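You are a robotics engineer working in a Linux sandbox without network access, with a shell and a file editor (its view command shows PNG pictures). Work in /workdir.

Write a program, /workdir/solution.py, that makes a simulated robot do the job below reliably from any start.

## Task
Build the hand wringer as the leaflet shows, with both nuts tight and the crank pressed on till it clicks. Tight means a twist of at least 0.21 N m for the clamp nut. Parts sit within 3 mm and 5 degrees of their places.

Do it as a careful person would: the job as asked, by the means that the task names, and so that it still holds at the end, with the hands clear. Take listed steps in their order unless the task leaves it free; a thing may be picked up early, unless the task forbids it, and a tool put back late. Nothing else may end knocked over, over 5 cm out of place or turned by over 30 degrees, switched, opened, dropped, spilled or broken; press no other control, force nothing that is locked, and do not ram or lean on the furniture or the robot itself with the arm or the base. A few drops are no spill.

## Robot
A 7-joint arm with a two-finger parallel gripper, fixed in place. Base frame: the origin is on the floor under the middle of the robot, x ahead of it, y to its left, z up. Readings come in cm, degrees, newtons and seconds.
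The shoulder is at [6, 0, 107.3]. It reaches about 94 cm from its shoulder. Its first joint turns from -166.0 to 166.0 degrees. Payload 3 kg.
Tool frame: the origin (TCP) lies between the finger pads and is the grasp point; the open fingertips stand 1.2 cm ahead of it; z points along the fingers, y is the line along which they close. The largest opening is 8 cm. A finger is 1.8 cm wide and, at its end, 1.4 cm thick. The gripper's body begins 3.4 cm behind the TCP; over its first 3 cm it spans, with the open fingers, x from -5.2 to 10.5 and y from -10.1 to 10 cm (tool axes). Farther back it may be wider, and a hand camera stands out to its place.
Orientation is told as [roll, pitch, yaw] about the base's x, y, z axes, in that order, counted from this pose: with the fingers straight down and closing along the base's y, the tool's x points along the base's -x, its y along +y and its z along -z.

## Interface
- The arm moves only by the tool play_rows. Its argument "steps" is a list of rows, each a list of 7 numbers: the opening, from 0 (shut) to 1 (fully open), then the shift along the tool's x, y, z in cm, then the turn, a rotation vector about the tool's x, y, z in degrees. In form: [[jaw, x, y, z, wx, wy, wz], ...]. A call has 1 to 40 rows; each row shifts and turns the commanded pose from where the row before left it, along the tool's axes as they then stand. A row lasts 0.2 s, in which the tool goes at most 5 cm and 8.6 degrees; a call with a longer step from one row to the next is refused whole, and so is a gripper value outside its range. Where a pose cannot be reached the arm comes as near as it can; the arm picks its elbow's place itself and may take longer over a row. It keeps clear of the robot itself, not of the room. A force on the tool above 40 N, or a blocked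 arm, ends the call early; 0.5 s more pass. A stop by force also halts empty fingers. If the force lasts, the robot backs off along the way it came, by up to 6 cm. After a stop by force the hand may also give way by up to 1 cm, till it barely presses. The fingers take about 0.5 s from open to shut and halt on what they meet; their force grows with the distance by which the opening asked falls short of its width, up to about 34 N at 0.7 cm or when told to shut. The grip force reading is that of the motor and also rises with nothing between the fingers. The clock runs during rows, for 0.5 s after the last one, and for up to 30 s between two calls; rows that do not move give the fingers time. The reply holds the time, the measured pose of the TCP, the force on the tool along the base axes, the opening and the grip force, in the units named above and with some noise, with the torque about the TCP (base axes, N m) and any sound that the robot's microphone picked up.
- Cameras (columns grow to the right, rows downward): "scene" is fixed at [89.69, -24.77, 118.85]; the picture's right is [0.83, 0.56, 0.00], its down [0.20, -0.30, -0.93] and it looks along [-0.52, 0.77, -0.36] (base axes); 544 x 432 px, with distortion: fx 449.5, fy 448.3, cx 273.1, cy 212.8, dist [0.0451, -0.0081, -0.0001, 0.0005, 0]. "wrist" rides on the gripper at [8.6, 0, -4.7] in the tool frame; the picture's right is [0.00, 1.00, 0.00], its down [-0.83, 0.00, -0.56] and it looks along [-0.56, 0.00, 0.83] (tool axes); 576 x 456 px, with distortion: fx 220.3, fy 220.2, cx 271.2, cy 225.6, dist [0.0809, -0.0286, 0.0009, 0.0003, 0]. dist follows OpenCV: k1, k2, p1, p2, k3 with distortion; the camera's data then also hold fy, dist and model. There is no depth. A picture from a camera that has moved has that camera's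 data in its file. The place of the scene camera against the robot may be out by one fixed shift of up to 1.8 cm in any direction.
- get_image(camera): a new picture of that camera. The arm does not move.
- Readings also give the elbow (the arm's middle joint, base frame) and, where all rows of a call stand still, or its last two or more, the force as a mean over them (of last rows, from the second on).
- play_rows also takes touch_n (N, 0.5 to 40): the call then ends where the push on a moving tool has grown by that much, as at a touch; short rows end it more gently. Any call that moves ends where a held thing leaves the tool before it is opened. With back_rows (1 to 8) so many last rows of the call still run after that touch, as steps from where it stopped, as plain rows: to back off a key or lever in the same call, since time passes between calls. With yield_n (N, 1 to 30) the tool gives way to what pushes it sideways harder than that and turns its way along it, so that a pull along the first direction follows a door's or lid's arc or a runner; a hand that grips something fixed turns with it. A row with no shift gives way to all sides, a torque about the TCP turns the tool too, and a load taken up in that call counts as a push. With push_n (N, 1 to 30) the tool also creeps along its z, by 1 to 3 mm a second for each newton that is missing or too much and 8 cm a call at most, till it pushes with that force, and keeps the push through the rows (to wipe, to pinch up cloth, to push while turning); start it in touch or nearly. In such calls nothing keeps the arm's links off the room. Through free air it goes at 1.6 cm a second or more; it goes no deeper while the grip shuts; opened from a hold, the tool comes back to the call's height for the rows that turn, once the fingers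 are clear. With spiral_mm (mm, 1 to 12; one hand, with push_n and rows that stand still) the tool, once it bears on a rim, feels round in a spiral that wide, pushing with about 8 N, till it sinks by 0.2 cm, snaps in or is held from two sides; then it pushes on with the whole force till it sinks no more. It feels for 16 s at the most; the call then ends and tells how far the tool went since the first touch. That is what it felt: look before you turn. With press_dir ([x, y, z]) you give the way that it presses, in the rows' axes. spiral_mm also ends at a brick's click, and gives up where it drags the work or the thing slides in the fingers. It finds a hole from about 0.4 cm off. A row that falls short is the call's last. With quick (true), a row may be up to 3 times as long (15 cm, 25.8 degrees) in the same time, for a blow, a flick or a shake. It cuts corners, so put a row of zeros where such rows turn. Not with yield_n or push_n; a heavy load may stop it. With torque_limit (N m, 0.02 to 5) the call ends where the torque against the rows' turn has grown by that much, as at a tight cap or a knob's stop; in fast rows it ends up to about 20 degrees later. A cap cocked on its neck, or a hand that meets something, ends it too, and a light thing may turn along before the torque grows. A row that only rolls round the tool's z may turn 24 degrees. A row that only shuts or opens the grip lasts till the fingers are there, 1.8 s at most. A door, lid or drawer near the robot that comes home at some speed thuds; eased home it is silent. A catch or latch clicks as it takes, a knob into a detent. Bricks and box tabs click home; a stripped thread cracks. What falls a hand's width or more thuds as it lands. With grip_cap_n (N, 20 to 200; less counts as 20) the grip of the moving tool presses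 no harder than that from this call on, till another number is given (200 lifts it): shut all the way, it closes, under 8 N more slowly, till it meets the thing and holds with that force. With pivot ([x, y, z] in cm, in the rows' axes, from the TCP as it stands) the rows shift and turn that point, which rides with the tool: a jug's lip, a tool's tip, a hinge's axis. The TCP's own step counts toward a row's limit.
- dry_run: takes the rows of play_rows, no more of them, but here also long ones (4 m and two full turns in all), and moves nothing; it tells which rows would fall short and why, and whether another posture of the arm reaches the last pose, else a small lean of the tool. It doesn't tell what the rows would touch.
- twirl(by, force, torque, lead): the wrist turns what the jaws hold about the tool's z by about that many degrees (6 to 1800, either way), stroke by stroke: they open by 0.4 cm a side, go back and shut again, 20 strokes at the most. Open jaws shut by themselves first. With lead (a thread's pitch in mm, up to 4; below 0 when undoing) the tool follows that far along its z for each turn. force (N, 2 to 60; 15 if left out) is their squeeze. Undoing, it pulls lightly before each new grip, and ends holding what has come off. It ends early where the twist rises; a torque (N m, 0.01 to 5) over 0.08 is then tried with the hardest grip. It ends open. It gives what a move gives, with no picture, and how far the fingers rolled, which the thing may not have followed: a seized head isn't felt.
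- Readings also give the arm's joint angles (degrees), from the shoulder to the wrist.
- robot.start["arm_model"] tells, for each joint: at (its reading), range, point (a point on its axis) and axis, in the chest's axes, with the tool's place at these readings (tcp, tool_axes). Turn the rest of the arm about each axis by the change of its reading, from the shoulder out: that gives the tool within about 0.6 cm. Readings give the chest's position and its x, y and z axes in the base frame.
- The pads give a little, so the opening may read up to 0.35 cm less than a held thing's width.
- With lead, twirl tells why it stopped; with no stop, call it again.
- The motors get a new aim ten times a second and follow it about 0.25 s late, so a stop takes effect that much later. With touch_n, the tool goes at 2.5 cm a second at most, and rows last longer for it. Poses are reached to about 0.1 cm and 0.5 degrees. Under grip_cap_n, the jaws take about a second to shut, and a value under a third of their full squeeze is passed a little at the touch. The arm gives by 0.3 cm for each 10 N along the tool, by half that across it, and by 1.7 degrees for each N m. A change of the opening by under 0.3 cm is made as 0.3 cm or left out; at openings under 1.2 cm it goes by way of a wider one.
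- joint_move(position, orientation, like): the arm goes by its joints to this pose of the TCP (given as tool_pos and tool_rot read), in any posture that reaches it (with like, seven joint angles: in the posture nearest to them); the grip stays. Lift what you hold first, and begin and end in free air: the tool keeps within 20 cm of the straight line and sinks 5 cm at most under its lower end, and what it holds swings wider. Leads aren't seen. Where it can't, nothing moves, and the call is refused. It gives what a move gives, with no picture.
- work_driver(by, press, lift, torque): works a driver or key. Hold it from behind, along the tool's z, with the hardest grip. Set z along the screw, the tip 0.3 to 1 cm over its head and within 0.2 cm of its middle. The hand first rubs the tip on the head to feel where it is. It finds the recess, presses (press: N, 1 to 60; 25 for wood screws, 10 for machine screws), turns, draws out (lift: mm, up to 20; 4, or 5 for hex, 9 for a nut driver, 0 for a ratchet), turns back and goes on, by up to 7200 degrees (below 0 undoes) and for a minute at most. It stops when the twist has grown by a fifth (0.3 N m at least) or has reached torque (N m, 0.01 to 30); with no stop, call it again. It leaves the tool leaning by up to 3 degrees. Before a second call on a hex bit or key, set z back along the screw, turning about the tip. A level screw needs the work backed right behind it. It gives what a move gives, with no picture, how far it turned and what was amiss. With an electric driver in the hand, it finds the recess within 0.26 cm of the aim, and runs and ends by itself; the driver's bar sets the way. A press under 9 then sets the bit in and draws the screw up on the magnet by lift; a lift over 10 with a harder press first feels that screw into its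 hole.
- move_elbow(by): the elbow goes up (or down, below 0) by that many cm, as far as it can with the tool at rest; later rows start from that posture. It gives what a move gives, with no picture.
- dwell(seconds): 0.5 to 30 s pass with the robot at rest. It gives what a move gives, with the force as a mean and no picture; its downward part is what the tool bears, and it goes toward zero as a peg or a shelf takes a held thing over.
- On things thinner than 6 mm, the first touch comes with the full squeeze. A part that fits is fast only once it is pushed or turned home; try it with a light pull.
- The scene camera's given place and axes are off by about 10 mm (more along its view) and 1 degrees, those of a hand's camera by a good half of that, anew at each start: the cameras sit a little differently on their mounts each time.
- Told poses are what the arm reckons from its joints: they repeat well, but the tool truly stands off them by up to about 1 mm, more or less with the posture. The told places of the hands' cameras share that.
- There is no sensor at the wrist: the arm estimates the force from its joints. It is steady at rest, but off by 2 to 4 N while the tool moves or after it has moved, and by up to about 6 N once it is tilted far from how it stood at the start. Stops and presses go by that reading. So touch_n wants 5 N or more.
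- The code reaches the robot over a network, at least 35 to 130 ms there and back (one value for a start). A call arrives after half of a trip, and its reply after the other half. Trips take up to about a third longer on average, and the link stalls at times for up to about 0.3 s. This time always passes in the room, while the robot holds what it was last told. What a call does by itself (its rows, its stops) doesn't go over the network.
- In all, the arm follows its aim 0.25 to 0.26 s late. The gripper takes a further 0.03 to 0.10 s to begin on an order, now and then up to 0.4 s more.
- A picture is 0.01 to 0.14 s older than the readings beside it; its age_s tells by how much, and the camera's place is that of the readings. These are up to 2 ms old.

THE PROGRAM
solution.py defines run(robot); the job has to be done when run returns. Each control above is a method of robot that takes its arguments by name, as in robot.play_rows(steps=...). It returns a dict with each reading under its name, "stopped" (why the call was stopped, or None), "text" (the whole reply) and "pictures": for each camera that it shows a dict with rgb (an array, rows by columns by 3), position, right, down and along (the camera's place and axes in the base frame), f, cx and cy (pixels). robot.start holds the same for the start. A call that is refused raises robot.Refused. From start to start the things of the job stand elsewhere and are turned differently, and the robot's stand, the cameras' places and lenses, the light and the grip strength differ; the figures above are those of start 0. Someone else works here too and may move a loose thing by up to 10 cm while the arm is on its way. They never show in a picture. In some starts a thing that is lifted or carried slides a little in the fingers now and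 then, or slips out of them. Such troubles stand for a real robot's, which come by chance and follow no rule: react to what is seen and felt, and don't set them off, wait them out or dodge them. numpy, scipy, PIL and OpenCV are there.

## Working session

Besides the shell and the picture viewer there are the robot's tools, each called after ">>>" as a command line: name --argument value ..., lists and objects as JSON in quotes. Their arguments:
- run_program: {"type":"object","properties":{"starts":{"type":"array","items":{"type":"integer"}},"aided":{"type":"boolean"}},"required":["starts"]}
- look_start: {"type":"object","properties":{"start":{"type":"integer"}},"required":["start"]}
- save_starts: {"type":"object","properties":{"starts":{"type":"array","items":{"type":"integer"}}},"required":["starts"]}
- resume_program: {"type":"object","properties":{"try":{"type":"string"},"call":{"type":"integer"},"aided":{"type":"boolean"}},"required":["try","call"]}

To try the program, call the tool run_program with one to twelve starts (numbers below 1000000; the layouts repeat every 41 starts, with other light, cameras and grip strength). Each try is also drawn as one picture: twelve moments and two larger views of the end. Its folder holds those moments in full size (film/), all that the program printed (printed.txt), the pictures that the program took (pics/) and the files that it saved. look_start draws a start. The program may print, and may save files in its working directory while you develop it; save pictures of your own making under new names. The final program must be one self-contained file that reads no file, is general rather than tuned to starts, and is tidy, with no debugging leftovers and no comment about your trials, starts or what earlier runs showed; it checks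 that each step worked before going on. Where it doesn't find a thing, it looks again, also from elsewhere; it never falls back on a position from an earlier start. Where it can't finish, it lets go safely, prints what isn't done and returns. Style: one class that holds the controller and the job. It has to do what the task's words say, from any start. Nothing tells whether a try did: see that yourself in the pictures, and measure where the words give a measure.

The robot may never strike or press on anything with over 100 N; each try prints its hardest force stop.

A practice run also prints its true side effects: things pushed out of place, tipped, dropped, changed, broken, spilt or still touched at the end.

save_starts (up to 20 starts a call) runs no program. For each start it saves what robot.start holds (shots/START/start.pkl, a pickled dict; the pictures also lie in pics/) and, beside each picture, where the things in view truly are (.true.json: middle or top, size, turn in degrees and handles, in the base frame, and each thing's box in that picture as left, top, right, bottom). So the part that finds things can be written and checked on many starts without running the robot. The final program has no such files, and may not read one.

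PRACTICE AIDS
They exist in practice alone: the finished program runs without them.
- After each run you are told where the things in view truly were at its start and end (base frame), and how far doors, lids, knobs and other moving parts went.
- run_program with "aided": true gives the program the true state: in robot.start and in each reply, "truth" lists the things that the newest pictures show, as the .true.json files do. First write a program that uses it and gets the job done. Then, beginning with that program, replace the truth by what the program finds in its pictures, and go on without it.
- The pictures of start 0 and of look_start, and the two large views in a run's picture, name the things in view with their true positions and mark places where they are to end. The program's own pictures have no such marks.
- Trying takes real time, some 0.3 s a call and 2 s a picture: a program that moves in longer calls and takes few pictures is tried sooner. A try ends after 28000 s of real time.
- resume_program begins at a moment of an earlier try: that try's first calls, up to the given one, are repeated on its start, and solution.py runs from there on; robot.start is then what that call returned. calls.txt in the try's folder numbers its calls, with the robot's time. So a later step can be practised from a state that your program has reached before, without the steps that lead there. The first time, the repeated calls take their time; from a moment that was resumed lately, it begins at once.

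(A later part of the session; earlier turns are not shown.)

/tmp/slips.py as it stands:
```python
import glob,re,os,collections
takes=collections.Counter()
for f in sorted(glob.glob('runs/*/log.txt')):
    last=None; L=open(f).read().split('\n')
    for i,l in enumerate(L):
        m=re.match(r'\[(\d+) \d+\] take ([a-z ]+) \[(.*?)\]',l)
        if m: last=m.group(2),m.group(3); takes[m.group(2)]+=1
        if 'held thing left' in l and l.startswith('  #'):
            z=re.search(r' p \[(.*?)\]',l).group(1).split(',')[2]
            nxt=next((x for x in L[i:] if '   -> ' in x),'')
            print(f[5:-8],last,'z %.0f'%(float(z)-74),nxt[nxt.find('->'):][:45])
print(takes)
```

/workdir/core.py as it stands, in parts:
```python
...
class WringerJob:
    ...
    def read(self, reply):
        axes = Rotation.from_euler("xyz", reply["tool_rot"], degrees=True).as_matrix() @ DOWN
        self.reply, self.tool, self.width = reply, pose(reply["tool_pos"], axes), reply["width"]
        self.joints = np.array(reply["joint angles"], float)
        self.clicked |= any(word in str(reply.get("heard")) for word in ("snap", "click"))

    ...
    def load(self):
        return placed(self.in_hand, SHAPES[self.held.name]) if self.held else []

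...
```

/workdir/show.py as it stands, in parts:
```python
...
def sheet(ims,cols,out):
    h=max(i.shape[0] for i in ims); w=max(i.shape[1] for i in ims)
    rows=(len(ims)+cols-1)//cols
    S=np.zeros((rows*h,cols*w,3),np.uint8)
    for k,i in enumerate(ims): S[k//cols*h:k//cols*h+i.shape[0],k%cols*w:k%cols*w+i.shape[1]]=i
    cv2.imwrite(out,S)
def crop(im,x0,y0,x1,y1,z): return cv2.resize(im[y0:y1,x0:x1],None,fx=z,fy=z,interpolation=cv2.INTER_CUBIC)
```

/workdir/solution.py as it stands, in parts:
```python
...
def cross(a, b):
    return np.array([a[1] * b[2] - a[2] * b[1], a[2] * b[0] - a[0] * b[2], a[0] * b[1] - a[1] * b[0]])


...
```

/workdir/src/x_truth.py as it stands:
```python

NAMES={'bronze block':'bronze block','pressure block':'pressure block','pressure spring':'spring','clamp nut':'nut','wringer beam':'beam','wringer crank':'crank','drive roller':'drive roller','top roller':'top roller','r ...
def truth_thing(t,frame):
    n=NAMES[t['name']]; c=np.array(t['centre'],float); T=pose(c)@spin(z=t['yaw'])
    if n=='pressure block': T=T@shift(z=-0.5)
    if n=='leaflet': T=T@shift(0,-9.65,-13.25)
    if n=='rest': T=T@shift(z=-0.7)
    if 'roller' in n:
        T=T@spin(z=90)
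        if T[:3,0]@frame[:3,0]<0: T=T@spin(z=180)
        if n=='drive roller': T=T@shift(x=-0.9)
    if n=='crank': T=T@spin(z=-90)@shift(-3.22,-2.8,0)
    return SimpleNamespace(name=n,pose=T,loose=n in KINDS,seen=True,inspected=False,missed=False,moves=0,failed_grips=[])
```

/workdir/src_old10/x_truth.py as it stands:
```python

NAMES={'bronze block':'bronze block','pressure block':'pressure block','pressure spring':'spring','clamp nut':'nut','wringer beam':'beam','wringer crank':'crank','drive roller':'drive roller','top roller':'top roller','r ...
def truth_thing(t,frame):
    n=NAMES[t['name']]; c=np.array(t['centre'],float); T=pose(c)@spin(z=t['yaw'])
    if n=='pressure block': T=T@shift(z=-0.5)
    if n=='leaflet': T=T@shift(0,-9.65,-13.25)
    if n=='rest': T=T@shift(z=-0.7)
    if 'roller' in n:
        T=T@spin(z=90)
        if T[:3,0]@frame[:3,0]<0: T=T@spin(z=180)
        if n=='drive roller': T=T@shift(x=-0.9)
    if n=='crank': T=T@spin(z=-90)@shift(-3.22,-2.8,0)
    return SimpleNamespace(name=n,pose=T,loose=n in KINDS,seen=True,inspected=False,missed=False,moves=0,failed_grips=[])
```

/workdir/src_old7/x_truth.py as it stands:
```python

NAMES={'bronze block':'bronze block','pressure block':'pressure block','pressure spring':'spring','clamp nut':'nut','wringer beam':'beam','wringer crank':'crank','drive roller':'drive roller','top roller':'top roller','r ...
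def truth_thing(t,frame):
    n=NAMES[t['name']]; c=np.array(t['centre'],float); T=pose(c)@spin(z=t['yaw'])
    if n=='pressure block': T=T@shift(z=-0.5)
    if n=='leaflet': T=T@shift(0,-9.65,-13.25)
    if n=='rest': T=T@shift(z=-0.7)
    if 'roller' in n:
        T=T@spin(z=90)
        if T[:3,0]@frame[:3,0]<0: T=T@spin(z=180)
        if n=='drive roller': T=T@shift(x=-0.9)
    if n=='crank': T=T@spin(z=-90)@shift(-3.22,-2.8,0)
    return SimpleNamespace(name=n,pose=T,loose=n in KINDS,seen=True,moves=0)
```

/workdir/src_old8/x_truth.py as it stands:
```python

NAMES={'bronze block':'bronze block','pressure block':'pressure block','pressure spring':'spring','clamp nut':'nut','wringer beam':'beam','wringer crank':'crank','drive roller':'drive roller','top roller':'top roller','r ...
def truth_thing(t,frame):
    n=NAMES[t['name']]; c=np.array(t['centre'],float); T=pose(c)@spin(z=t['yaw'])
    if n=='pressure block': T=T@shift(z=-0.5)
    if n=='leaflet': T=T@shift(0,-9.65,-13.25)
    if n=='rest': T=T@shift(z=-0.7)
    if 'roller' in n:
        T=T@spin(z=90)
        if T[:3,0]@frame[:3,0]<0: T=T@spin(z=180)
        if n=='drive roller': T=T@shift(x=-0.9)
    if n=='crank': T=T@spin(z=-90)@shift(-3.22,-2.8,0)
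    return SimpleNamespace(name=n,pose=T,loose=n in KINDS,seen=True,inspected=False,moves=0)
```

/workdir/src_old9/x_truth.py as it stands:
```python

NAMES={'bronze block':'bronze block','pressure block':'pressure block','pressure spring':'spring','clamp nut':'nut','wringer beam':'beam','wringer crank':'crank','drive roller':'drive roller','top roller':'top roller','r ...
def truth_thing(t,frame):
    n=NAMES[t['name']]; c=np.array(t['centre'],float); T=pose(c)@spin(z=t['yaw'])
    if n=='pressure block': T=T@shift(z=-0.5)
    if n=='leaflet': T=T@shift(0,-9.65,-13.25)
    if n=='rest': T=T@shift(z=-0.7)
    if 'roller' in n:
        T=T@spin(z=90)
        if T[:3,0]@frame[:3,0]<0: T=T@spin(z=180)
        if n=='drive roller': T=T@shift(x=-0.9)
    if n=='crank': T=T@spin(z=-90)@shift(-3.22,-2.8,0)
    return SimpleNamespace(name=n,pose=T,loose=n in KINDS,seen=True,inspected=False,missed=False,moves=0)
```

```bash
cd /workdir && grep -n -B4 -A12 "held thing left the tool; the commanded pose is now the measured one$" runs/042_start57/log.txt | cut -c1-190 | head -80; python3 /tmp/slips.py | tail -6
```

```text
48-[101 246] take pressure block [-0.8  8.8  0.9] lean 0 w 3.0 jaw 5.0 q3 34 plan_setting_down cpu 30
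49-[105 258]   fit settle 1 [ 0.07  0.05 -0.    0.   -0.    0.23] q0.89
50-[110 266]   hold w 2.94 truth-est (tool) [-0.19  0.   -0.01] tilt0
51-  #111 play_rows {'steps': 40} t 268.5 p [40.99, 56.44, 97.09] [0.0, 0.0, -124.9] F [-0.1, -0.4, 0.2] M [-0.05, 0.01, -0.09] w 0.0 31.5 q [23, 33, 42, 97, -25, 60, -162] heard: thud stopp
52:pressure block: stopped in row 9: the held thing left the tool; the commanded pose is now the measured one
53-[115 280] inspect pressure block [-0.7  8.1  0.9] tilt 90
54-[123 304]    pose_at views 3
55-[123 304]    -> True [-0.64  7.98  0.9 ] tilt 90 truth-est [ 0.08 -0.03 -0.01] tilt90
56-[123 304] take pressure block [-0.6  8.   0.9] lean 7 w 3.0 jaw 5.0 q3 33 plan_setting_down cpu 36
57-[127 321]   fit settle 1 [ 0.02  0.01  0.    0.   -0.    0.11] q0.89
58-[132 328]   hold w 2.89 truth-est (tool) [ 0.07  0.04 -0.07] tilt90
59-[135 341]   hold w 2.89 truth-est (tool) [ 0.07  0.04 -0.03] tilt90
60-[139 348] take pressure block [26.  -8.   0.9] lean 28 w 3.0 jaw 5.0 q3 -2 plan_setting_down cpu 39
61-[143 363]   fit settle 1 [ 0.12  0.14 -0.   -0.    0.   -0.12] q0.91
62-[148 370]   hold w 2.92 truth-est (tool) [ 0.04 -0.   -0.1 ] tilt90
63-[150 378]   hold w 2.89 truth-est (tool) [-0.09  0.06 -0.07] tilt15
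64-[152 381]   hold w 2.89 truth-est (tool) [-0.14  0.09 -0.01] tilt15
--
96-[232 574] take spring [  9.3 -15.    1.2] lean 0 w 1.5 jaw 3.5 q3 0 plan_seating cpu 56
97-[236 585]   fit settle 1 [-0.06 -0.15 -0.   -0.    0.   -0.  ] q0.67
98-[241 592]   hold w 1.46 truth-est (tool) [-0.01 -0.02  0.01] tilt0
99-  #242 play_rows {'steps': 40} t 596.0 p [24.51, 37.9, 81.95] [0.2, 0.0, 165.0] F [0.0, 0.0, -0.8] M [0.04, 0.04, -0.04] w 0.0 31.6 q [49, 11, 13, 152, -8, 18, -95] stopped in row 15: the
100:spring: stopped in row 15: the held thing left the tool; the commanded pose is now the measured one
101-[246 607] inspect spring [  3.8 -19.    1.2] tilt 0
102-[254 630]    pose_at views 3
103-[254 630]    -> True [  4.13 -18.37   0.73] tilt 90 truth-est [-0.11 -0.07 -0.04] tilt90
104-[254 630] take spring [  4.1 -18.4   0.7] lean 42 w 1.5 jaw 3.5 q3 -2 plan_seating cpu 64
105-[256 642]   fit settle 1 [ 0.13 -0.09 -0.   -0.    0.    2.36] q0.26
106-[261 649]   hold w 1.4 truth-est (tool) [ 0.04 -0.   -0.09] tilt90
107-[263 654]   hold w 1.4 truth-est (tool) [-0.01 -0.01 -0.1 ] tilt1
108-[269 667]   painted 6 0.93
109-[273 678]   painted 162 1.00
110-[273 678]   seated truth-seat [ 0.06 -0.03 -0.01] tilt2
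111-[273 678] STEP beam call 273
112-[273 678] take beam [-35.7  -2.5   0.6] lean 0 w 4.6 jaw 6.6 q3 -0 plan_seating cpu 65
040_start72 ('pressure block', ' 8.7 11.9  0.9') z 15 -> True [39.65 19.98  0.92] tilt 90 truth-est
042_start113 ('bronze block', '-16.5  10.3   1.1') z 12 -> True [-18.31   8.25   1.08] tilt 0 truth-e
042_start113 ('pressure block', ' 8.8 11.9  0.9') z 24 -> True [-19.03  -3.39   0.88] tilt 0 truth-e
042_start57 ('pressure block', '-0.8  8.8  0.9') z 23 -> True [-0.64  7.98  0.9 ] tilt 90 truth-est
042_start57 ('spring', '  9.3 -15.    1.2') z 8 -> True [  4.13 -18.37   0.73] tilt 90 truth-
Counter({'bronze block': 180, 'pressure block': 156, 'nut': 141, 'spring': 120, 'crank': 86, 'drive roller': 58, 'top roller': 55, 'beam': 45})
```

```bash
cd /workdir && sed -n 64,96p runs/042_start57/log.txt | cut -c1-190; grep -n "touch " runs/042_start72/log.txt | cut -c1-120 | head -40; grep -n STEP runs/042_start72/log.txt
```

```text
[152 381]   hold w 2.89 truth-est (tool) [-0.14  0.09 -0.01] tilt15
[156 388] take pressure block [26.  -8.   0.9] lean 0 w 1.9 jaw 3.9 q3 0 plan_seating cpu 40
[158 392]   fit settle 1 [0. 0. 0. 0. 0. 0.] q0.00
pressure block: the part is not where it lay
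[162 400] inspect pressure block [28.1 -8.   0.9] tilt 90
[172 430]    pose_at views 3
[172 430]    -> True [28.05 -8.    0.89] tilt 90 truth-est [ 0.09 -0.    0.  ] tilt90
[172 430] take pressure block [28.  -8.   0.9] lean 28 w 3.0 jaw 5.0 q3 -2 plan_setting_down cpu 45
[174 436]   fit settle 1 [0. 0. 0. 0. 0. 0.] q0.00
pressure block: the part is not where it lay
[178 447] inspect pressure block [ 20.3 -10.8   0.9] tilt 90
[184 463]    pose_at views 3
[184 463]    -> True [ 20.32 -10.77   0.89] tilt 90 truth-est [ 0.04 -0.01 -0.  ] tilt90
[184 463] take pressure block [ 20.3 -10.8   0.9] lean 28 w 3.0 jaw 5.0 q3 -2 plan_setting_down cpu 52
[186 474]   fit settle 1 [ 0.02 -0.06  0.    0.    0.    0.07] q0.91
[191 481]   hold w 2.92 truth-est (tool) [-0.03  0.   -0.07] tilt90
[193 488]   hold w 2.92 truth-est (tool) [-0.06  0.01 -0.06] tilt13
[197 496] take pressure block [26.  -8.   0.9] lean 0 w 1.9 jaw 3.9 q3 0 plan_seating cpu 53
[199 500]   fit settle 1 [ 0.1  -0.34  0.   -0.    0.   -1.04] q0.90
[204 506]   hold w 1.81 truth-est (tool) [-0.08 -0.01  0.03] tilt0
[207 518]   hold w 1.81 truth-est (tool) [-0.13 -0.03  0.01] tilt0
[210 525]   touch 6 at [-10.99   0.02  18.02] F [-0.7 -1.3  0.3]
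[216 534]   painted 216 0.78
[216 534]   seated truth-seat [ 0.06 -0.03 -0.01] tilt2
[216 534] STEP spring call 216
[216 534] take spring [18.6 -1.3  1.2] lean 7 w 1.5 jaw 3.5 q3 -1 plan_seating cpu 55
[218 542]   fit settle 1 [-0.12 -0.04 -0.    0.    0.   -0.  ] q0.80
[223 549]   hold w 1.46 truth-est (tool) [-0.23 -0.   -0.03] tilt0
[226 561]   hold w 1.46 truth-est (tool) [-0.14  0.   -0.01] tilt0
[232 574]   painted 140 1.00
[232 574]   seated truth-seat [ 0.05 -0.13 -0.01] tilt1
[232 574] STEP spring call 232
[232 574] take spring [  9.3 -15.    1.2] lean 0 w 1.5 jaw 3.5 q3 0 plan_seating cpu 56
20:[75 238]   touch 6 at [10.98  0.11 17.95] F [ 1.5  2.6 -0.7]
21:[78 241]   touch 6 at [11.12  0.05 18.22] F [ 0.7  2.8 -0.3]
29:[97 285]   touch 6 at [-10.96  -0.03  18.07] F [-1.5 -1.1 -1.4]
30:[100 290]   touch 6 at [-10.96  -0.1   17.25] F [-1.3  1.4  1.1]
41:[123 345]   touch 6 at [-0.06  0.01  8.33] F [ 0.9  0.9 -4. ]
50:[141 396]   touch 6 at [ 0.05  0.05 12.18] F [ 0.2  2.2 -2.2]
58:[157 437]   touch 6 at [10.99  0.08 18.  ] F [1.7 0.6 1.8]
59:[160 441]   touch 6 at [11.03  0.01 17.66] F [ 0.1  1.7 -0.5]
67:[176 476]   touch 6 at [-11.04  -0.05  17.99] F [-0.1  0.1 -0.1]
68:[179 480]   touch 6 at [-10.88  -0.12  17.93] F [2.2 1.2 2.1]
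69:[182 484]   touch 6 at [-10.86   0.01  18.05] F [-0.8  1.3  0.3]
70:[185 488]   touch 6 at [-11.01  -0.07  17.98] F [-0.6  1.8  0.1]
71:[188 491]   touch 6 at [-11.08  -0.08  17.95] F [ 1.8  0.2 -0.6]
72:[191 495]   touch 6 at [-11.14   0.02  18.07] F [ 2.1  3.  -1.7]
73:[194 500]   touch 6 at [-10.96  -0.2   17.63] F [-0.1  1.4 -1.8]
81:[210 538]   touch 6 at [11.05 -0.01 16.91] F [0.1 1.4 1.3]
82:[213 542]   touch 6 at [11.12 -0.02 16.87] F [0.9 2.3 0.9]
83:[216 545]   touch 6 at [11.15  0.02 16.85] F [ 0.8  2.3 -0.2]
84:[219 549]   touch 6 at [11.03  0.05 16.84] F [0.7 1.4 0. ]
92:[240 608]   touch 6 at [-11.01  -0.03  16.47] F [4.5 1.3 1.1]
101:[259 648]   touch 6 at [-0.01  0.95 19.72] F [ 2.   2.1 -0.2]
102:[260 650]   touch 10 at [-0.08  0.98 19.48] F [-0.8  0.8  1.2]
103:[261 652]   touch 15 at [-0.08  0.94 19.48] F [-0.4 -0.   0.6]
104:[264 655]   touch 6 at [-0.04  0.9  19.57] F [-1.9  2.5  0.4]
105:[265 657]   touch 10 at [-0.08  0.91 19.47] F [-2.5  1.9 -0.6]
106:[266 659]   touch 15 at [-0.08  0.93 19.48] F [-3.3  1.8  0.8]
107:[269 664]   touch 6 at [ 0.08  1.05 18.69] F [-4.1  4.5 -1.2]
115:[285 704]   touch 6 at [11.04  2.04 20.57] F [ 1.1 -0.4 -0.5]
116:[288 708]   touch 6 at [11.12  2.01 20.57] F [-0.2 -0.5  0.8]
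117:[291 711]   touch 6 at [11.2   2.18 20.73] F [ 1.6  1.5 -0.3]
118:[294 716]   touch 6 at [11.07  1.95 19.95] F [ 0.4 -0.1 -0.3]
134:[331 984]   touch 6 at [-11.03   2.09  20.06] F [ 0.3  1.4 -1.2]
151:[363 1289]   touch 8 at [12.23  0.06  8.3 ] F [ 0.6  2.3 -0.1]
3:[15 29] STEP bronze block call 15
24:[84 251] STEP bronze block call 84
35:[105 297] STEP drive roller call 105
44:[126 351] STEP top roller call 126
53:[144 400] STEP pressure block call 144
62:[164 447] STEP pressure block call 164
76:[198 506] STEP spring call 198
87:[225 557] STEP spring call 225
95:[243 611] STEP beam call 243
110:[273 669] STEP nut call 273
125:[305 914] STEP nut call 305
144:[348 1250] STEP crank call 348
154:[367 1293] STEP crank's last turn call 367
```

```bash
cd /workdir && cat src/p*.py > /tmp/final.py && awk 'length>120{print FILENAME": "FNR}' src/p*.py; python3 -m pyflakes /tmp/final.py 2>&1 | head; wc -l /tmp/final.py; (time python3 kin.py > kin.out 2>&1) 2> /tmp/kin.time &
sleep 1; echo started
```

```text
python3.13: No module named pyflakes
1830 /tmp/final.py
started
```

```bash
cd /workdir && python3 - <<'E'
import ast,collections,re
s=open('/tmp/final.py').read(); t=ast.parse(s)
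words=collections.Counter(re.findall(r'[A-Za-z_]\w*',s))
defs=[n.name for n in ast.walk(t) if isinstance(n,(ast.FunctionDef,ast.ClassDef))]
defs+=[n.id for n in ast.walk(t) if isinstance(n,ast.Name) and isinstance(n.ctx,ast.Store)]
defs+=[n.attr for n in ast.walk(t) if isinstance(n,ast.Attribute) and isinstance(n.ctx,ast.Store)]
defs+=[a.asname or a.name for n in ast.walk(t) if isinstance(n,(ast.Import,ast.ImportFrom)) for a in n.names]
print(sorted({d for d in defs if words[d]<2}))
for f in ast.walk(t):
    if isinstance(f,ast.FunctionDef):
        st={n.id for n in ast.walk(f) if isinstance(n,ast.Name) and isinstance(n.ctx,ast.Store)}|{a.arg for a in f.args.args}
        ld={n.id for n in ast.walk(f) if isinstance(n,ast.Name) and isinstance(n.ctx,ast.Load)}
        if st-ld-{'_','self'}: print(f.name,st-ld-{'_','self'})
E
sleep 560; cat kin.out
```

```text
['__init__', 'run']
 0 ok    81s jm5 pre[l27 e0]>(-16,10)r79 ROUGH10.4 pr:L5 br:L7 br:L7 pr:L2 pr:L2 spr[l0 e-62] sp:JM(7,13)r78 spr[l0 e64] sp:L6 nu:L2 nut[l35 e-1]>(15,11)r77 nu:JM(15,11)r77 nu:L4 cra>(-24,-1)r73 cr:L6 cr:L0
 1 ok    36s jm2 spr[l28 e-1]>(14,1)r67 sp:L0 br:L3 br:L7 pr:L6 pr:L6 sp:L2 sp:L6 nu:L0 nut[l0 e33] nu:L4 cra[l0 e-33]>(-22,-4)r69 cr:L0 cr:L6
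 2 ok    62s jm7 pre>(-9,11)r72 ROUGH3.4 pr:D9(-9,11)r73 br:L5 br:L7 pr:L2 pre[l7 e-33]>(6,11)r68 pr:JM(6,11)r68 pr:L2 sp:L4 spr[l7 e34] sp:D0(18,6)r62 nu:L0 nu:L6 cra[l0 e-63] cr:D12(-19,6)r72
 3 ok    63s jm2 br:D0(-20,-24)r43 br:L7 pr:L6 pr:L2 sp:D0(-8,13)r69 sp:L6 nut[l21 e0]>(3,12)r66 nu:D12(3,12)r67 nu:L4 nut[l28 e-0]>(9,10)r64 nu:D15(9,11)r65 nu:L2 cra>(-27,7)r71 cr:L0 cr:L6
 4 ok   108s jm5 nut[l26 e37]>(-5,13)r84 ROUGH8.0 nu:D12(-4,12)r84 cra[l35 e-30]>(-22,8)r85 cr:L7 bro[l49 e29] br:D1(-18,-6)r71 br:L3 pr:L4 pr:L6 spr[l7 e33] sp:L2 sp:L6 nu:L0 nut[l21 e31]>(22,11)r80 nu:L2 nu:L4 cr:L6
 5 ok    15s jm6 br:L3 br:L3 pr:D0(-20,-21)r46 pre[l21 e-1] pr:JM(18,8)r59 sp:L2 sp:D0(38,4)r60 nu:L0 nu:D3(39,-1)r56 cra[l0 e-64] cr:D18(-20,12)r71
 6 ok   169s jm7 pr:L4 pr:L3 spr[l0 e-66] sp:JM(9,10)r60 sp:L6 nut[l0 e37] nu:L2 nu:L4 cra[l0 e-35] cr:JM(-18,5)r60
 7 ok    36s jm3 br:L5 br:L3 pr:L4 pr:L6 sp:L2 sp:L6 nut[l0 e34] nu:L0 nut[l28 e0]>(-4,11)r69 nu:D12(-4,11)r69 nu:L4 cra[l0 e-33] cr:L6
 8 ok    55s jm4 br:L5 br:L7 pr:L6 pr:L6 sp:D0(1,12)r69 sp:L6 nu:L0 nut[l28 e-0]>(6,10)r66 nu:JM(6,10)r66 nu:L4 cr:L6
 9 ok    31s jm5 bro[l0 e34] br:L6 bro[l7 e-62]>(-19,12)r80 br:JM(-19,12)r80 br:L2 pr:L5 pre[l14 e-32] pr:D0(16,11)r71 sp:D0(1,11)r73 sp:L6 nu:L0 nu:L4 cr:D12(-22,1)r72
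10 ok    50s jm5 bro[l8 e78]>(-6,10)r73 ROUGH4.1 br:D12(-6,10)r73 br:L3 br:L2 pr:L2 pr:L6 sp:L2 sp:L6 nut[l0 e34] nu:L0 nu:L4 cra[l0 e-32] cr:D12(-19,6)r73
11 ok    59s jm7 cra>(-29,4)r86 ROUGH6.4 cr:L6 br:L3 br:L3 pre[l28 e7] pr:D0(-15,-8)r68 pre[l49 e-1] pr:D1(17,-0)r57 sp:L2 spr[l21 e-0] sp:D0(13,9)r67 be:JM(-33,-13)r79 nut[l0 e34] nu:L0 nut[l28 e-0]>(7,9)r69 nu:D0(7,9)r69 nu:D3(26,8)r63 cra>(-12,-18)r59 cr:L2 cr:L6
12 ok    28s jm5 br:L5 br:D0(31,11)r69 pr:D0(-20,-11)r53 pr:L2 sp:L2 sp:D0(22,-17)r39 nu:L0 nu:L4 cra[l0 e-34]>(-20,5)r66 cr:JM(-19,5)r66 cr:L0
13 ok    84s jm9 bro>(10,-8)r41 ROUGH5.0 br:D9(9,-8)r41 br:D0(-22,-20)r40 br:L3 pr:L4 pr:L2 sp:L2 spr[l0 e67] sp:D0(20,6)r57 nu:L2 nu:L4 cra[l0 e-35] cr:D21(-20,4)r59
14 ok    57s jm2 cra[l26 e-3]>(-22,7)r84 ROUGH8.3 cr:L3 bro[l35 e4] br:D1(-17,-4)r72 br:L3 pr:L6 pr:L2 spr[l0 e32] sp:D0(-0,10)r78 sp:L6 nu:L0 nut[l28 e31]>(26,20)r86 nu:L2 nu:L4 cr:L0
15 ok    41s jm3 cra[l7 e-32]>(-23,6)r76 cr:L4 br:L5 br:L3 pre[l21 e0] pr:L3 pr:L2 sp:L2 sp:D0(6,14)r75 nu:L0 nu:L4 cr:L6
16 ok    26s jm2 br:L3 br:L3 pr:L4 pre[l0 e34]>(-1,9)r66 pr:D12(-1,9)r66 pr:L2 sp:L4 sp:L6 nu:L0 nu:L4 cra>(-25,0)r69 cr:L6 cr:L0
17 ok    65s jm7 bro[l4 e52]>(-5,9)r77 ROUGH4.9 br:D12(-5,9)r77 br:L4 br:L3 pre[l21 e0] pr:D0(-27,7)r84 pr:L2 sp:L4 spr[l7 e33] sp:L6 nu:L0 nut>(39,11)r81 nu:L2 nu:L4 cra[l0 e-63]>(-23,-0)r75 cr:JM(-22,-0)r75 cr:L0
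```

```bash
cd /workdir; for i in $(seq 55); do pgrep -f kin.py >/dev/null || break; sleep 10; done; wc -l kin.out; cut -c1-16 kin.out | tr '\n' ';'; echo; grep -n '!\|FAIL\|Traceback' kin.out | cut -c1-400; cat /tmp/kin.time
```

```text
41 kin.out
 0 ok    81s jm5; 1 ok    36s jm2; 2 ok    62s jm7; 3 ok    63s jm2; 4 ok   108s jm5; 5 ok    15s jm6; 6 ok   169s jm7; 7 ok    36s jm3; 8 ok    55s jm4; 9 ok    31s jm5;10 ok    50s jm5;11 ok    59s jm7;12 ok    28s jm5;13 ok    84s jm9;14 ok    57s jm2;15 ok    41s jm3;16 ok    26s jm2;17 ok    65s jm7;18 ok    66s jm6;19 ok    22s jm5;20 ok    20s jm3;21 ok    24s jm7;22 ok    23s jm3;23 ok    21s jm5;24 ok    45s jm7;25 ok    35s jm2;26 ok    39s jm9;27 ok     9s jm3;28 ok    31s jm4;29 ok    25s jm6;30 ok    35s jm5;31 ok   127s jm6;32 ok    43s jm6;33 ok    46s jm6;34 ok    24s jm3;35 ok    35s jm6;36 ok    26s jm4;37 ok    38s jm8;38 ok    34s jm6;39 ok    71s jm6;40 ok    34s jm4;

real	16m38.844s
user	32m19.020s
sys	0m0.340s
```

```bash
cd /workdir && cat src/p*.py > solution.py && python3 -m py_compile solution.py && grep -nE "truth|pickle|open\(|import time|sleep" solution.py; md5sum solution.py
cat > judge.py <<'E'
"""dev: paste-free check of an end state: judge(text of the 'truly, at the end' line)"""
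import re,sys,numpy as np
def judge(line):
    P=[(n.strip(),np.array(eval(c)),float(y)) for n,c,y in re.findall(r'([a-z ]+?) middle (\[.*?\]), turned (\S+) degrees',line)]
    g=lambda n:[p for p in P if p[0]==n]
    top=g('top roller')[0]; d=g('drive roller')[0]
    a=np.radians(d[2]+90); X=np.array([np.cos(a),np.sin(a),0]); Y=np.cross((0,0,1),X); O=np.r_[top[1][:2],74]
    want={'bronze block':(11,0,6.5),'drive roller':(.9,0,8.4),'top roller':(0,0,12.1),'pressure block':(11,0,14.3),'pressure spring':(11,0,15.9),'wringer beam':(0,1.05,17.9),'clamp nut':(11,2.1,19.3),'wringer crank':(15.65,0,5.6)}
    return {n:[((np.array([abs((p[1]-O)@X),(p[1]-O)@Y,p[1][2]-74]))-w).round(2).tolist() for p in g(n)] for n,w in want.items()}
if __name__=='__main__':
    for l in sys.stdin:
        if 'middle' in l:
            r=judge(l); print(l[:8],sum(map(len,r.values())),'parts, worst',max((np.linalg.norm(e).round(2),n) for n,v in r.items() for e in v))
E
```

```text
e4b26fb38e6afe832e92e1ddd988cb88  solution.py
```

>>> run_program --starts '[200,201,202,203,204,205]'

```text
start 200: the program ran to its end; ended at 1054 s after 299 calls; force stops 0; side effects: none; picture: runs/043_start200/film.png
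truly, at the start (base frame, cm): drive roller middle [27.9, 40.3, 76.7], turned -132.0 degrees; top roller middle [22.9, 36.1, 76.7], turned -132.0 degrees; bronze block middle [46.2, 56.2, 75.1], turned -154.0 degrees; pressure block middle [11.5, 47.5, 75.4], turned -177.0 degrees; pressure spring middle [28.7, 47.2, 75.2], turned 17.0 degrees; bronze block middle [49.1, 36.0, 75.1], turned -8.0 degrees; pressure block middle [55.1, 38.3, 75.4], turned -129.0 degrees; pressure spring middle [51.1, 47.6, 75.2], turned 24.0 degrees; wringer beam middle [-1.1, 70.5, 74.6], turned -132.0 degrees; clamp nut middle [68.4, 46.3, 74.8], turned -30.0 degrees; clamp nut middle [40.5, 21.9, 74.8], turned -156.0 degrees; wringer crank middle [16.3, 62.9, 75.0], turned 17.0 degrees; roller rest middle [24.9, 38.4, 74.7], turned -42.0 degrees
truly, at the end (base frame, cm): drive roller middle [36.0, 48.9, 82.4], turned -135.0 degrees; top roller middle [35.4, 49.4, 86.1], turned 45.0 degrees; bronze block middle [27.5, 57.3, 80.5], turned 135.0 degrees; pressure block middle [27.6, 57.2, 88.3], turned -45.0 degrees; pressure spring middle [27.6, 57.2, 89.9], turned 17.0 degrees; bronze block middle [43.1, 41.7, 80.5], turned -45.0 degrees; pressure block middle [43.1, 41.7, 88.4], turned -45.0 degrees; pressure spring middle [43.2, 41.6, 90.0], turned 176.0 degrees; wringer beam middle [36.0, 50.3, 91.9], turned -45.0 degrees; clamp nut middle [44.6, 43.2, 93.3], turned -32.0 degrees; clamp nut middle [29.1, 58.8, 93.3], turned -179.0 degrees; wringer crank middle [46.5, 38.5, 79.6], turned 46.0 degrees
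pressure block: the part is not where it lay
The wringer is built.

start 201: the program ran to its end; ended at 1089 s after 314 calls; force stops 0; side effects: none; picture: runs/043_start201/film.png
truly, at the start (base frame, cm): drive roller middle [48.8, 11.1, 76.7], turned 178.0 degrees; top roller middle [42.4, 12.3, 76.7], turned 178.0 degrees; bronze block middle [39.4, 30.4, 75.1], turned 84.0 degrees; pressure block middle [70.4, 18.0, 75.4], turned -77.0 degrees; pressure spring middle [42.2, -17.0, 75.2], turned -89.0 degrees; bronze block middle [42.5, -3.4, 75.1], turned -83.0 degrees; pressure block middle [61.6, -15.1, 75.4], turned 4.0 degrees; pressure spring middle [65.9, -9.9, 75.2], turned -161.0 degrees; wringer beam middle [60.9, 49.6, 74.6], turned -80.0 degrees; clamp nut middle [70.5, -5.8, 74.8], turned 31.0 degrees; clamp nut middle [70.8, -17.3, 74.8], turned 134.0 degrees; wringer crank middle [65.2, 31.8, 75.0], turned -2.0 degrees
truly, at the end (base frame, cm): drive roller middle [60.0, 9.1, 82.4], turned 180.0 degrees; top roller middle [60.0, 10.0, 86.1], turned 0.0 degrees; bronze block middle [60.0, 21.0, 80.5], turned 90.0 degrees; pressure block middle [60.0, 21.0, 88.3], turned -90.0 degrees; pressure spring middle [59.9, -1.0, 89.9], turned 68.0 degrees; bronze block middle [60.0, -1.0, 80.5], turned -90.0 degrees; pressure block middle [60.0, -1.0, 88.3], turned -90.0 degrees; pressure spring middle [60.0, 21.1, 89.9], turned -127.0 degrees; wringer beam middle [61.0, 10.0, 91.9], turned -90.0 degrees; clamp nut middle [62.1, 21.0, 93.3], turned -162.0 degrees; clamp nut middle [62.1, -1.0, 93.3], turned 132.0 degrees; wringer crank middle [60.1, -5.7, 79.6], turned 0.0 degrees; wringer leaflet middle [85.9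, 5.2, 87.3], turned -94.0 degrees
The wringer is built.

start 202: the program ran to its end; ended at 1013 s after 304 calls; force stops 0; side effects: none; picture: runs/043_start202/film.png
truly, at the start (base frame, cm): drive roller middle [40.2, -31.8, 76.7], turned 132.0 degrees; top roller middle [36.6, -26.4, 76.7], turned 132.0 degrees; bronze block middle [63.3, -15.9, 75.1], turned 82.0 degrees; pressure block middle [60.0, -22.4, 75.4], turned 157.0 degrees; pressure spring middle [59.3, -49.4, 75.2], turned 89.0 degrees; bronze block middle [34.9, -55.5, 75.1], turned 69.0 degrees; pressure block middle [21.6, -35.6, 75.4], turned -3.0 degrees; pressure spring middle [25.6, -55.1, 75.2], turned 79.0 degrees; wringer beam middle [80.6, -19.1, 74.6], turned -61.0 degrees; clamp nut middle [66.4, -40.6, 74.8], turned 160.0 degrees; clamp nut middle [19.2, -51.6, 74.8], turned 106.0 degrees; wringer crank middle [66.2, -29.6, 75.0], turned -53.0 degrees; roller rest middle [38.6, -28.7, 74.7], turned -138.0 degrees
truly, at the end (base frame, cm): drive roller middle [48.9, -43.1, 82.4], turned 135.0 degrees; top roller middle [49.5, -42.4, 86.1], turned -45.0 degrees; pressure block middle [57.2, -34.6, 88.3], turned 45.0 degrees; pressure spring middle [57.2, -34.6, 89.9], turned -110.0 degrees; bronze block middle [41.7, -50.2, 80.5], turned 45.0 degrees; pressure block middle [41.7, -50.2, 88.3], turned 45.0 degrees; pressure spring middle [41.7, -50.1, 89.9], turned -124.0 degrees; wringer beam middle [50.2, -43.2, 91.9], turned -135.0 degrees; clamp nut middle [58.8, -36.1, 93.3], turned 90.0 degrees; clamp nut middle [43.2, -51.7, 93.3], turned 86.0 degrees; wringer crank middle [38.5, -53.6, 79.6], turned -45.0 degrees; wringer leaflet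 middle [59.8, -68.5, 87.3], turned -140.0 degrees
The wringer is built.

start 203: the program ran to its end; ended at 1259 s after 346 calls; force stops 0; side effects: none; picture: runs/043_start203/film.png
truly, at the start (base frame, cm): drive roller middle [29.7, 45.1, 76.7], turned -93.0 degrees; top roller middle [28.5, 38.8, 76.7], turned -93.0 degrees; bronze block middle [-5.1, 50.0, 75.1], turned 139.0 degrees; pressure spring middle [54.9, 46.1, 75.2], turned -128.0 degrees; bronze block middle [48.8, 65.6, 75.1], turned -171.0 degrees; pressure block middle [41.1, 50.8, 75.4], turned -77.0 degrees; pressure spring middle [55.2, 64.1, 75.2], turned 121.0 degrees; wringer beam middle [-16.1, 52.0, 74.6], turned -89.0 degrees; clamp nut middle [27.7, 71.2, 74.8], turned 19.0 degrees; clamp nut middle [34.2, 70.5, 74.8], turned 139.0 degrees; wringer crank middle [4.6, 59.5, 75.0], turned 108.0 degrees; roller rest middle [28.7, 41.8, 74.7], turned -3.0 degrees
truly, at the end (base frame, cm): drive roller middle [25.9, 60.0, 82.4], turned -90.0 degrees; top roller middle [25.0, 60.1, 86.1], turned 90.0 degrees; bronze block middle [36.0, 60.0, 80.5], turned 0.0 degrees; pressure block middle [14.0, 60.0, 88.3], turned 180.0 degrees; pressure spring middle [13.9, 60.0, 89.9], turned 54.0 degrees; pressure block middle [36.0, 60.0, 88.3], turned 180.0 degrees; pressure spring middle [35.9, 59.9, 89.9], turned -60.0 degrees; wringer beam middle [25.0, 61.0, 91.9], turned 0.0 degrees; clamp nut middle [14.0, 62.1, 93.3], turned -48.0 degrees; clamp nut middle [36.0, 62.1, 93.3], turned 134.0 degrees; wringer crank middle [40.7, 60.1, 79.6], turned 90.0 degrees; roller rest middle [28.6, 41.7, 74.7], turned -3.0 degrees
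The wringer is built.

start 204: the program ran to its end; ended at 1044 s after 311 calls; force stops 0; side effects: none; picture: runs/043_start204/film.png
truly, at the start (base frame, cm): drive roller middle [42.7, -36.9, 76.7], turned 148.0 degrees; top roller middle [37.7, -32.7, 76.7], turned 148.0 degrees; bronze block middle [61.1, -23.5, 75.1], turned -16.0 degrees; pressure block middle [59.2, -15.4, 75.4], turned -10.0 degrees; pressure spring middle [57.9, -53.7, 75.2], turned 160.0 degrees; bronze block middle [32.9, -65.1, 75.1], turned 102.0 degrees; pressure block middle [46.3, -65.0, 75.4], turned -33.0 degrees; pressure spring middle [28.0, -57.3, 75.2], turned 107.0 degrees; wringer beam middle [82.2, -23.6, 74.6], turned -75.0 degrees; clamp nut middle [30.5, -48.9, 74.8], turned -174.0 degrees; clamp nut middle [37.3, -68.1, 74.8], turned 71.0 degrees; wringer crank middle [66.1, -30.6, 75.0], turned -67.0 degrees; roller rest middle [40.3, -34.3, 74.7], turned -122.0 degrees
truly, at the end (base frame, cm): drive roller middle [52.4, -46.6, 82.4], turned 135.0 degrees; top roller middle [53.1, -46.0, 86.1], turned -45.0 degrees; bronze block middle [60.8, -38.1, 80.5], turned 45.0 degrees; pressure block middle [45.3, -53.7, 88.3], turned -135.0 degrees; pressure spring middle [60.8, -38.1, 90.0], turned 137.0 degrees; bronze block middle [45.2, -53.7, 80.5], turned -135.0 degrees; pressure block middle [60.9, -38.2, 88.4], turned 45.0 degrees; pressure spring middle [45.3, -53.6, 89.9], turned -98.0 degrees; wringer beam middle [53.8, -46.6, 91.9], turned -135.0 degrees; clamp nut middle [62.3, -39.7, 93.3], turned 171.0 degrees; clamp nut middle [46.7, -55.2, 93.3], turned -16.0 degrees; wringer crank middle [42.0, -57.2, 79.6], turned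 -45.0 degrees; wringer leaflet middle [72.2, -60.9, 87.3], turned -135.0 degrees
bronze block: the part is not where it lay
The wringer is built.

start 205: the program ran to its end; ended at 1122 s after 333 calls; force stops 0; side effects: none; picture: runs/043_start205/film.png
truly, at the start (base frame, cm): drive roller middle [35.8, 46.6, 76.7], turned -127.0 degrees; top roller middle [31.2, 42.1, 76.7], turned -127.0 degrees; bronze block middle [12.5, 55.7, 75.1], turned -146.0 degrees; pressure block middle [41.9, 70.9, 75.4], turned -85.0 degrees; pressure spring middle [60.1, 56.8, 75.2], turned 84.0 degrees; bronze block middle [47.9, 26.3, 75.1], turned -133.0 degrees; pressure block middle [55.3, 37.6, 75.4], turned 175.0 degrees; pressure spring middle [63.1, 42.2, 75.2], turned 177.0 degrees; wringer beam middle [11.9, 77.3, 74.6], turned -164.0 degrees; clamp nut middle [64.5, 50.3, 74.8], turned -39.0 degrees; clamp nut middle [70.5, 20.6, 74.8], turned 65.0 degrees; wringer crank middle [32.3, 68.0, 75.0], turned 34.0 degrees; roller rest middle [33.0, 44.5, 74.7], turned -37.0 degrees
truly, at the end (base frame, cm): drive roller middle [46.6, 52.4, 82.4], turned -135.0 degrees; top roller middle [45.9, 53.1, 86.1], turned 45.0 degrees; bronze block middle [38.1, 60.8, 80.5], turned 135.0 degrees; pressure block middle [38.2, 60.9, 88.4], turned 135.0 degrees; pressure spring middle [38.1, 60.9, 90.0], turned -138.0 degrees; bronze block middle [53.7, 45.2, 80.5], turned 135.0 degrees; pressure block middle [53.8, 45.3, 88.3], turned -45.0 degrees; pressure spring middle [53.7, 45.3, 89.9], turned -88.0 degrees; wringer beam middle [46.6, 53.8, 91.9], turned -45.0 degrees; clamp nut middle [39.7, 62.3, 93.3], turned 40.0 degrees; clamp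 nut middle [55.2, 46.7, 93.3], turned 69.0 degrees; wringer crank middle [57.1, 41.9, 79.6], turned -138.0 degrees; wringer leaflet middle [63.8, 76.0, 87.3], turned -35.0 degrees
bronze block: the grip missed
The wringer is built.
```

```bash
cd /workdir && md5sum solution.py; ls runs/043_start202/film | head -20; grep -n twirl runs/043_start202/calls.txt | cut -c1-200; tail -22 runs/043_start202/calls.txt | cut -c1-140; ls runs/043_start202/pics | tail -8
```

```text
e4b26fb38e6afe832e92e1ddd988cb88  solution.py
00_0s.png
01_55s.png
02_81s.png
03_115s.png
04_153s.png
05_199s.png
06_263s.png
07_330s.png
08_421s.png
09_628s.png
10_811s.png
11_1013s.png
206:206 499.0 s twirl
208:208 562.3 s twirl
210:210 628.2 s twirl
212:212 640.8 s twirl
251:251 746.3 s twirl
253:253 811.2 s twirl
255:255 879.2 s twirl
257:257 891.5 s twirl
283 959.0 s play_rows
284 961.2 s play_rows
285 962.6 s play_rows
286 964.5 s play_rows
287 964.6 s get_image
288 973.7 s play_rows
289 976.1 s play_rows
290 976.1 s get_image
291 977.1 s play_rows
292 977.9 s play_rows
293 982.4 s play_rows
294 984.8 s play_rows
295 986.8 s play_rows
296 987.6 s play_rows
297 988.9 s play_rows
298 990.5 s play_rows
299 990.6 s get_image
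300 998.5 s play_rows
301 1007.0 s play_rows
302 1009.4 s play_rows
303 1009.5 s get_image
304 1013.1 s play_rows
331_wrist.json
331_wrist.png
334_wrist.json
334_wrist.png
344_wrist.json
344_wrist.png
348_wrist.json
348_wrist.png
```

View /workdir/runs/043_start205/film.png

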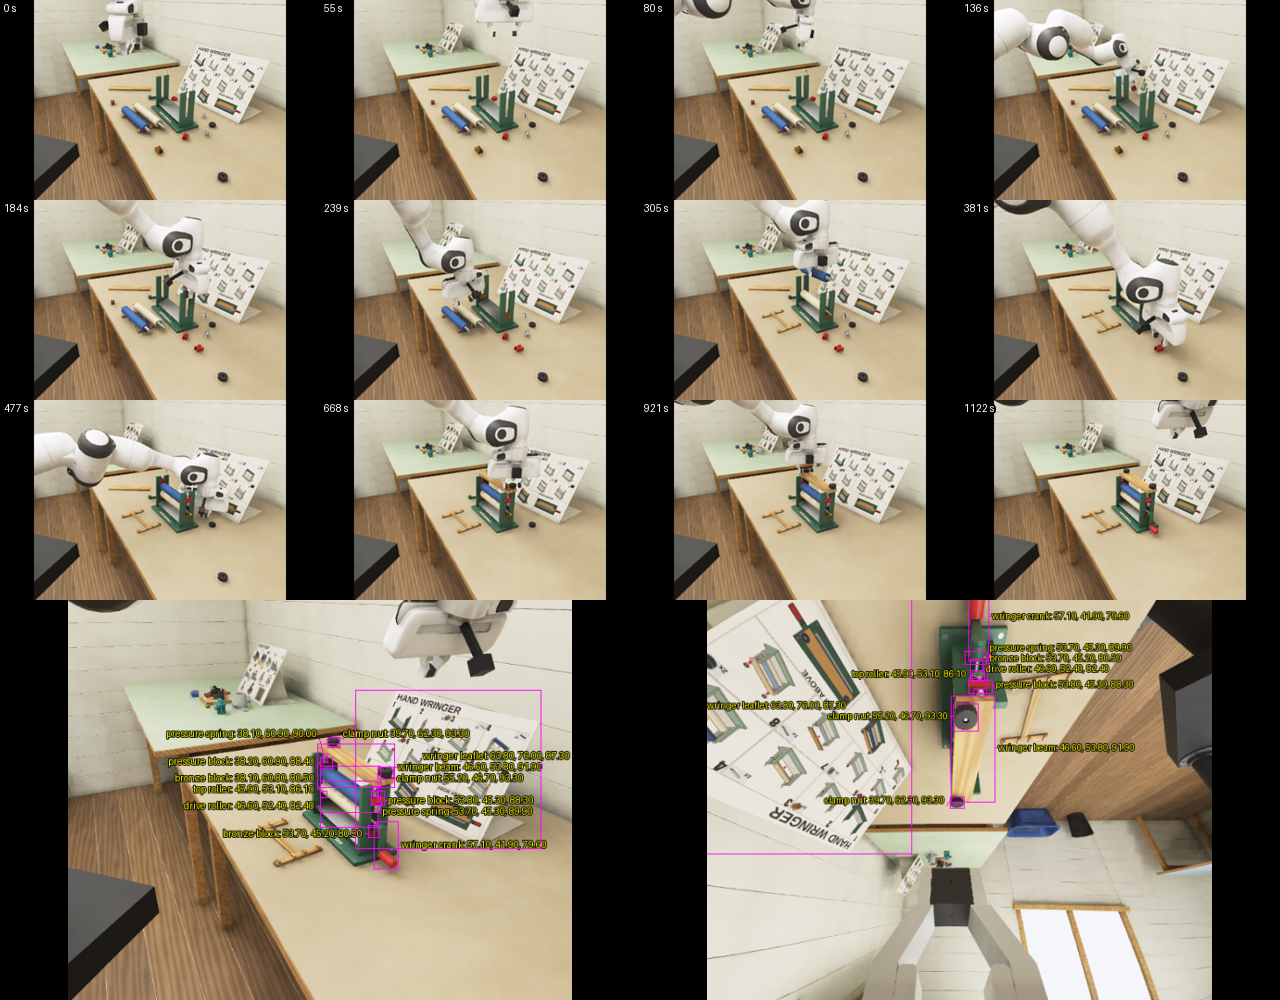

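```bash
cd /workdir && cat > /tmp/sheet.py <<'E'
import sys,glob,json,cv2,numpy as np
rows=[]
for run,P in (('043_start202',(57.2,-34.6,80.5)),('043_start203',(14.0,60.0,80.5))):
    c=[]
    for f in sorted(glob.glob('runs/%s/pics/*_wrist.json'%run)):
        d=json.load(open(f)); d=d.get('camera',d) if isinstance(d.get('camera'),dict) else d
        q=np.array([d['right'],d['down'],d['along']])@(np.array(P)-d['position'])
        if q[2]<5: continue
        u=q[:2]/q[2]*d['f']+(d['cx'],d['cy'])
        if not(60<u[0]<516 and 60<u[1]<396): continue
        im=cv2.imread(f[:-4]+'png'); x,y=u.astype(int); crop=im[y-55:y+55,x-55:x+55].astype(float)
        m=crop[47:63,47:63]; score=((m[...,2]-m[...,0]>45)&(m[...,1]-m[...,0]>20)&(m[...,2]<m[...,1]*2)&(m[...,0]<.55*m[...,2])).mean()
        c.append((score,f,crop))
    c=sorted(sorted(c,key=lambda a:-a[0])[:4],key=lambda a:a[1]); print([(f.split('/')[-1],round(s,2)) for s,f,_ in c])
    rows.append(np.hstack([cv2.resize(a[2],None,fx=2.6,fy=2.6,interpolation=cv2.INTER_CUBIC) for a in c]))
cv2.imwrite('/tmp/sheet.png',np.vstack(rows).clip(0,255).astype(np.uint8))
E
python3 /tmp/sheet.py
```

```text
[('071_wrist.json', np.float64(0.37)), ('220_wrist.json', np.float64(1.0)), ('254_wrist.json', np.float64(0.51)), ('304_wrist.json', np.float64(0.88))]
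[('113_wrist.json', np.float64(0.43)), ('262_wrist.json', np.float64(0.76)), ('268_wrist.json', np.float64(0.79)), ('364_wrist.json', np.float64(0.35))]
```

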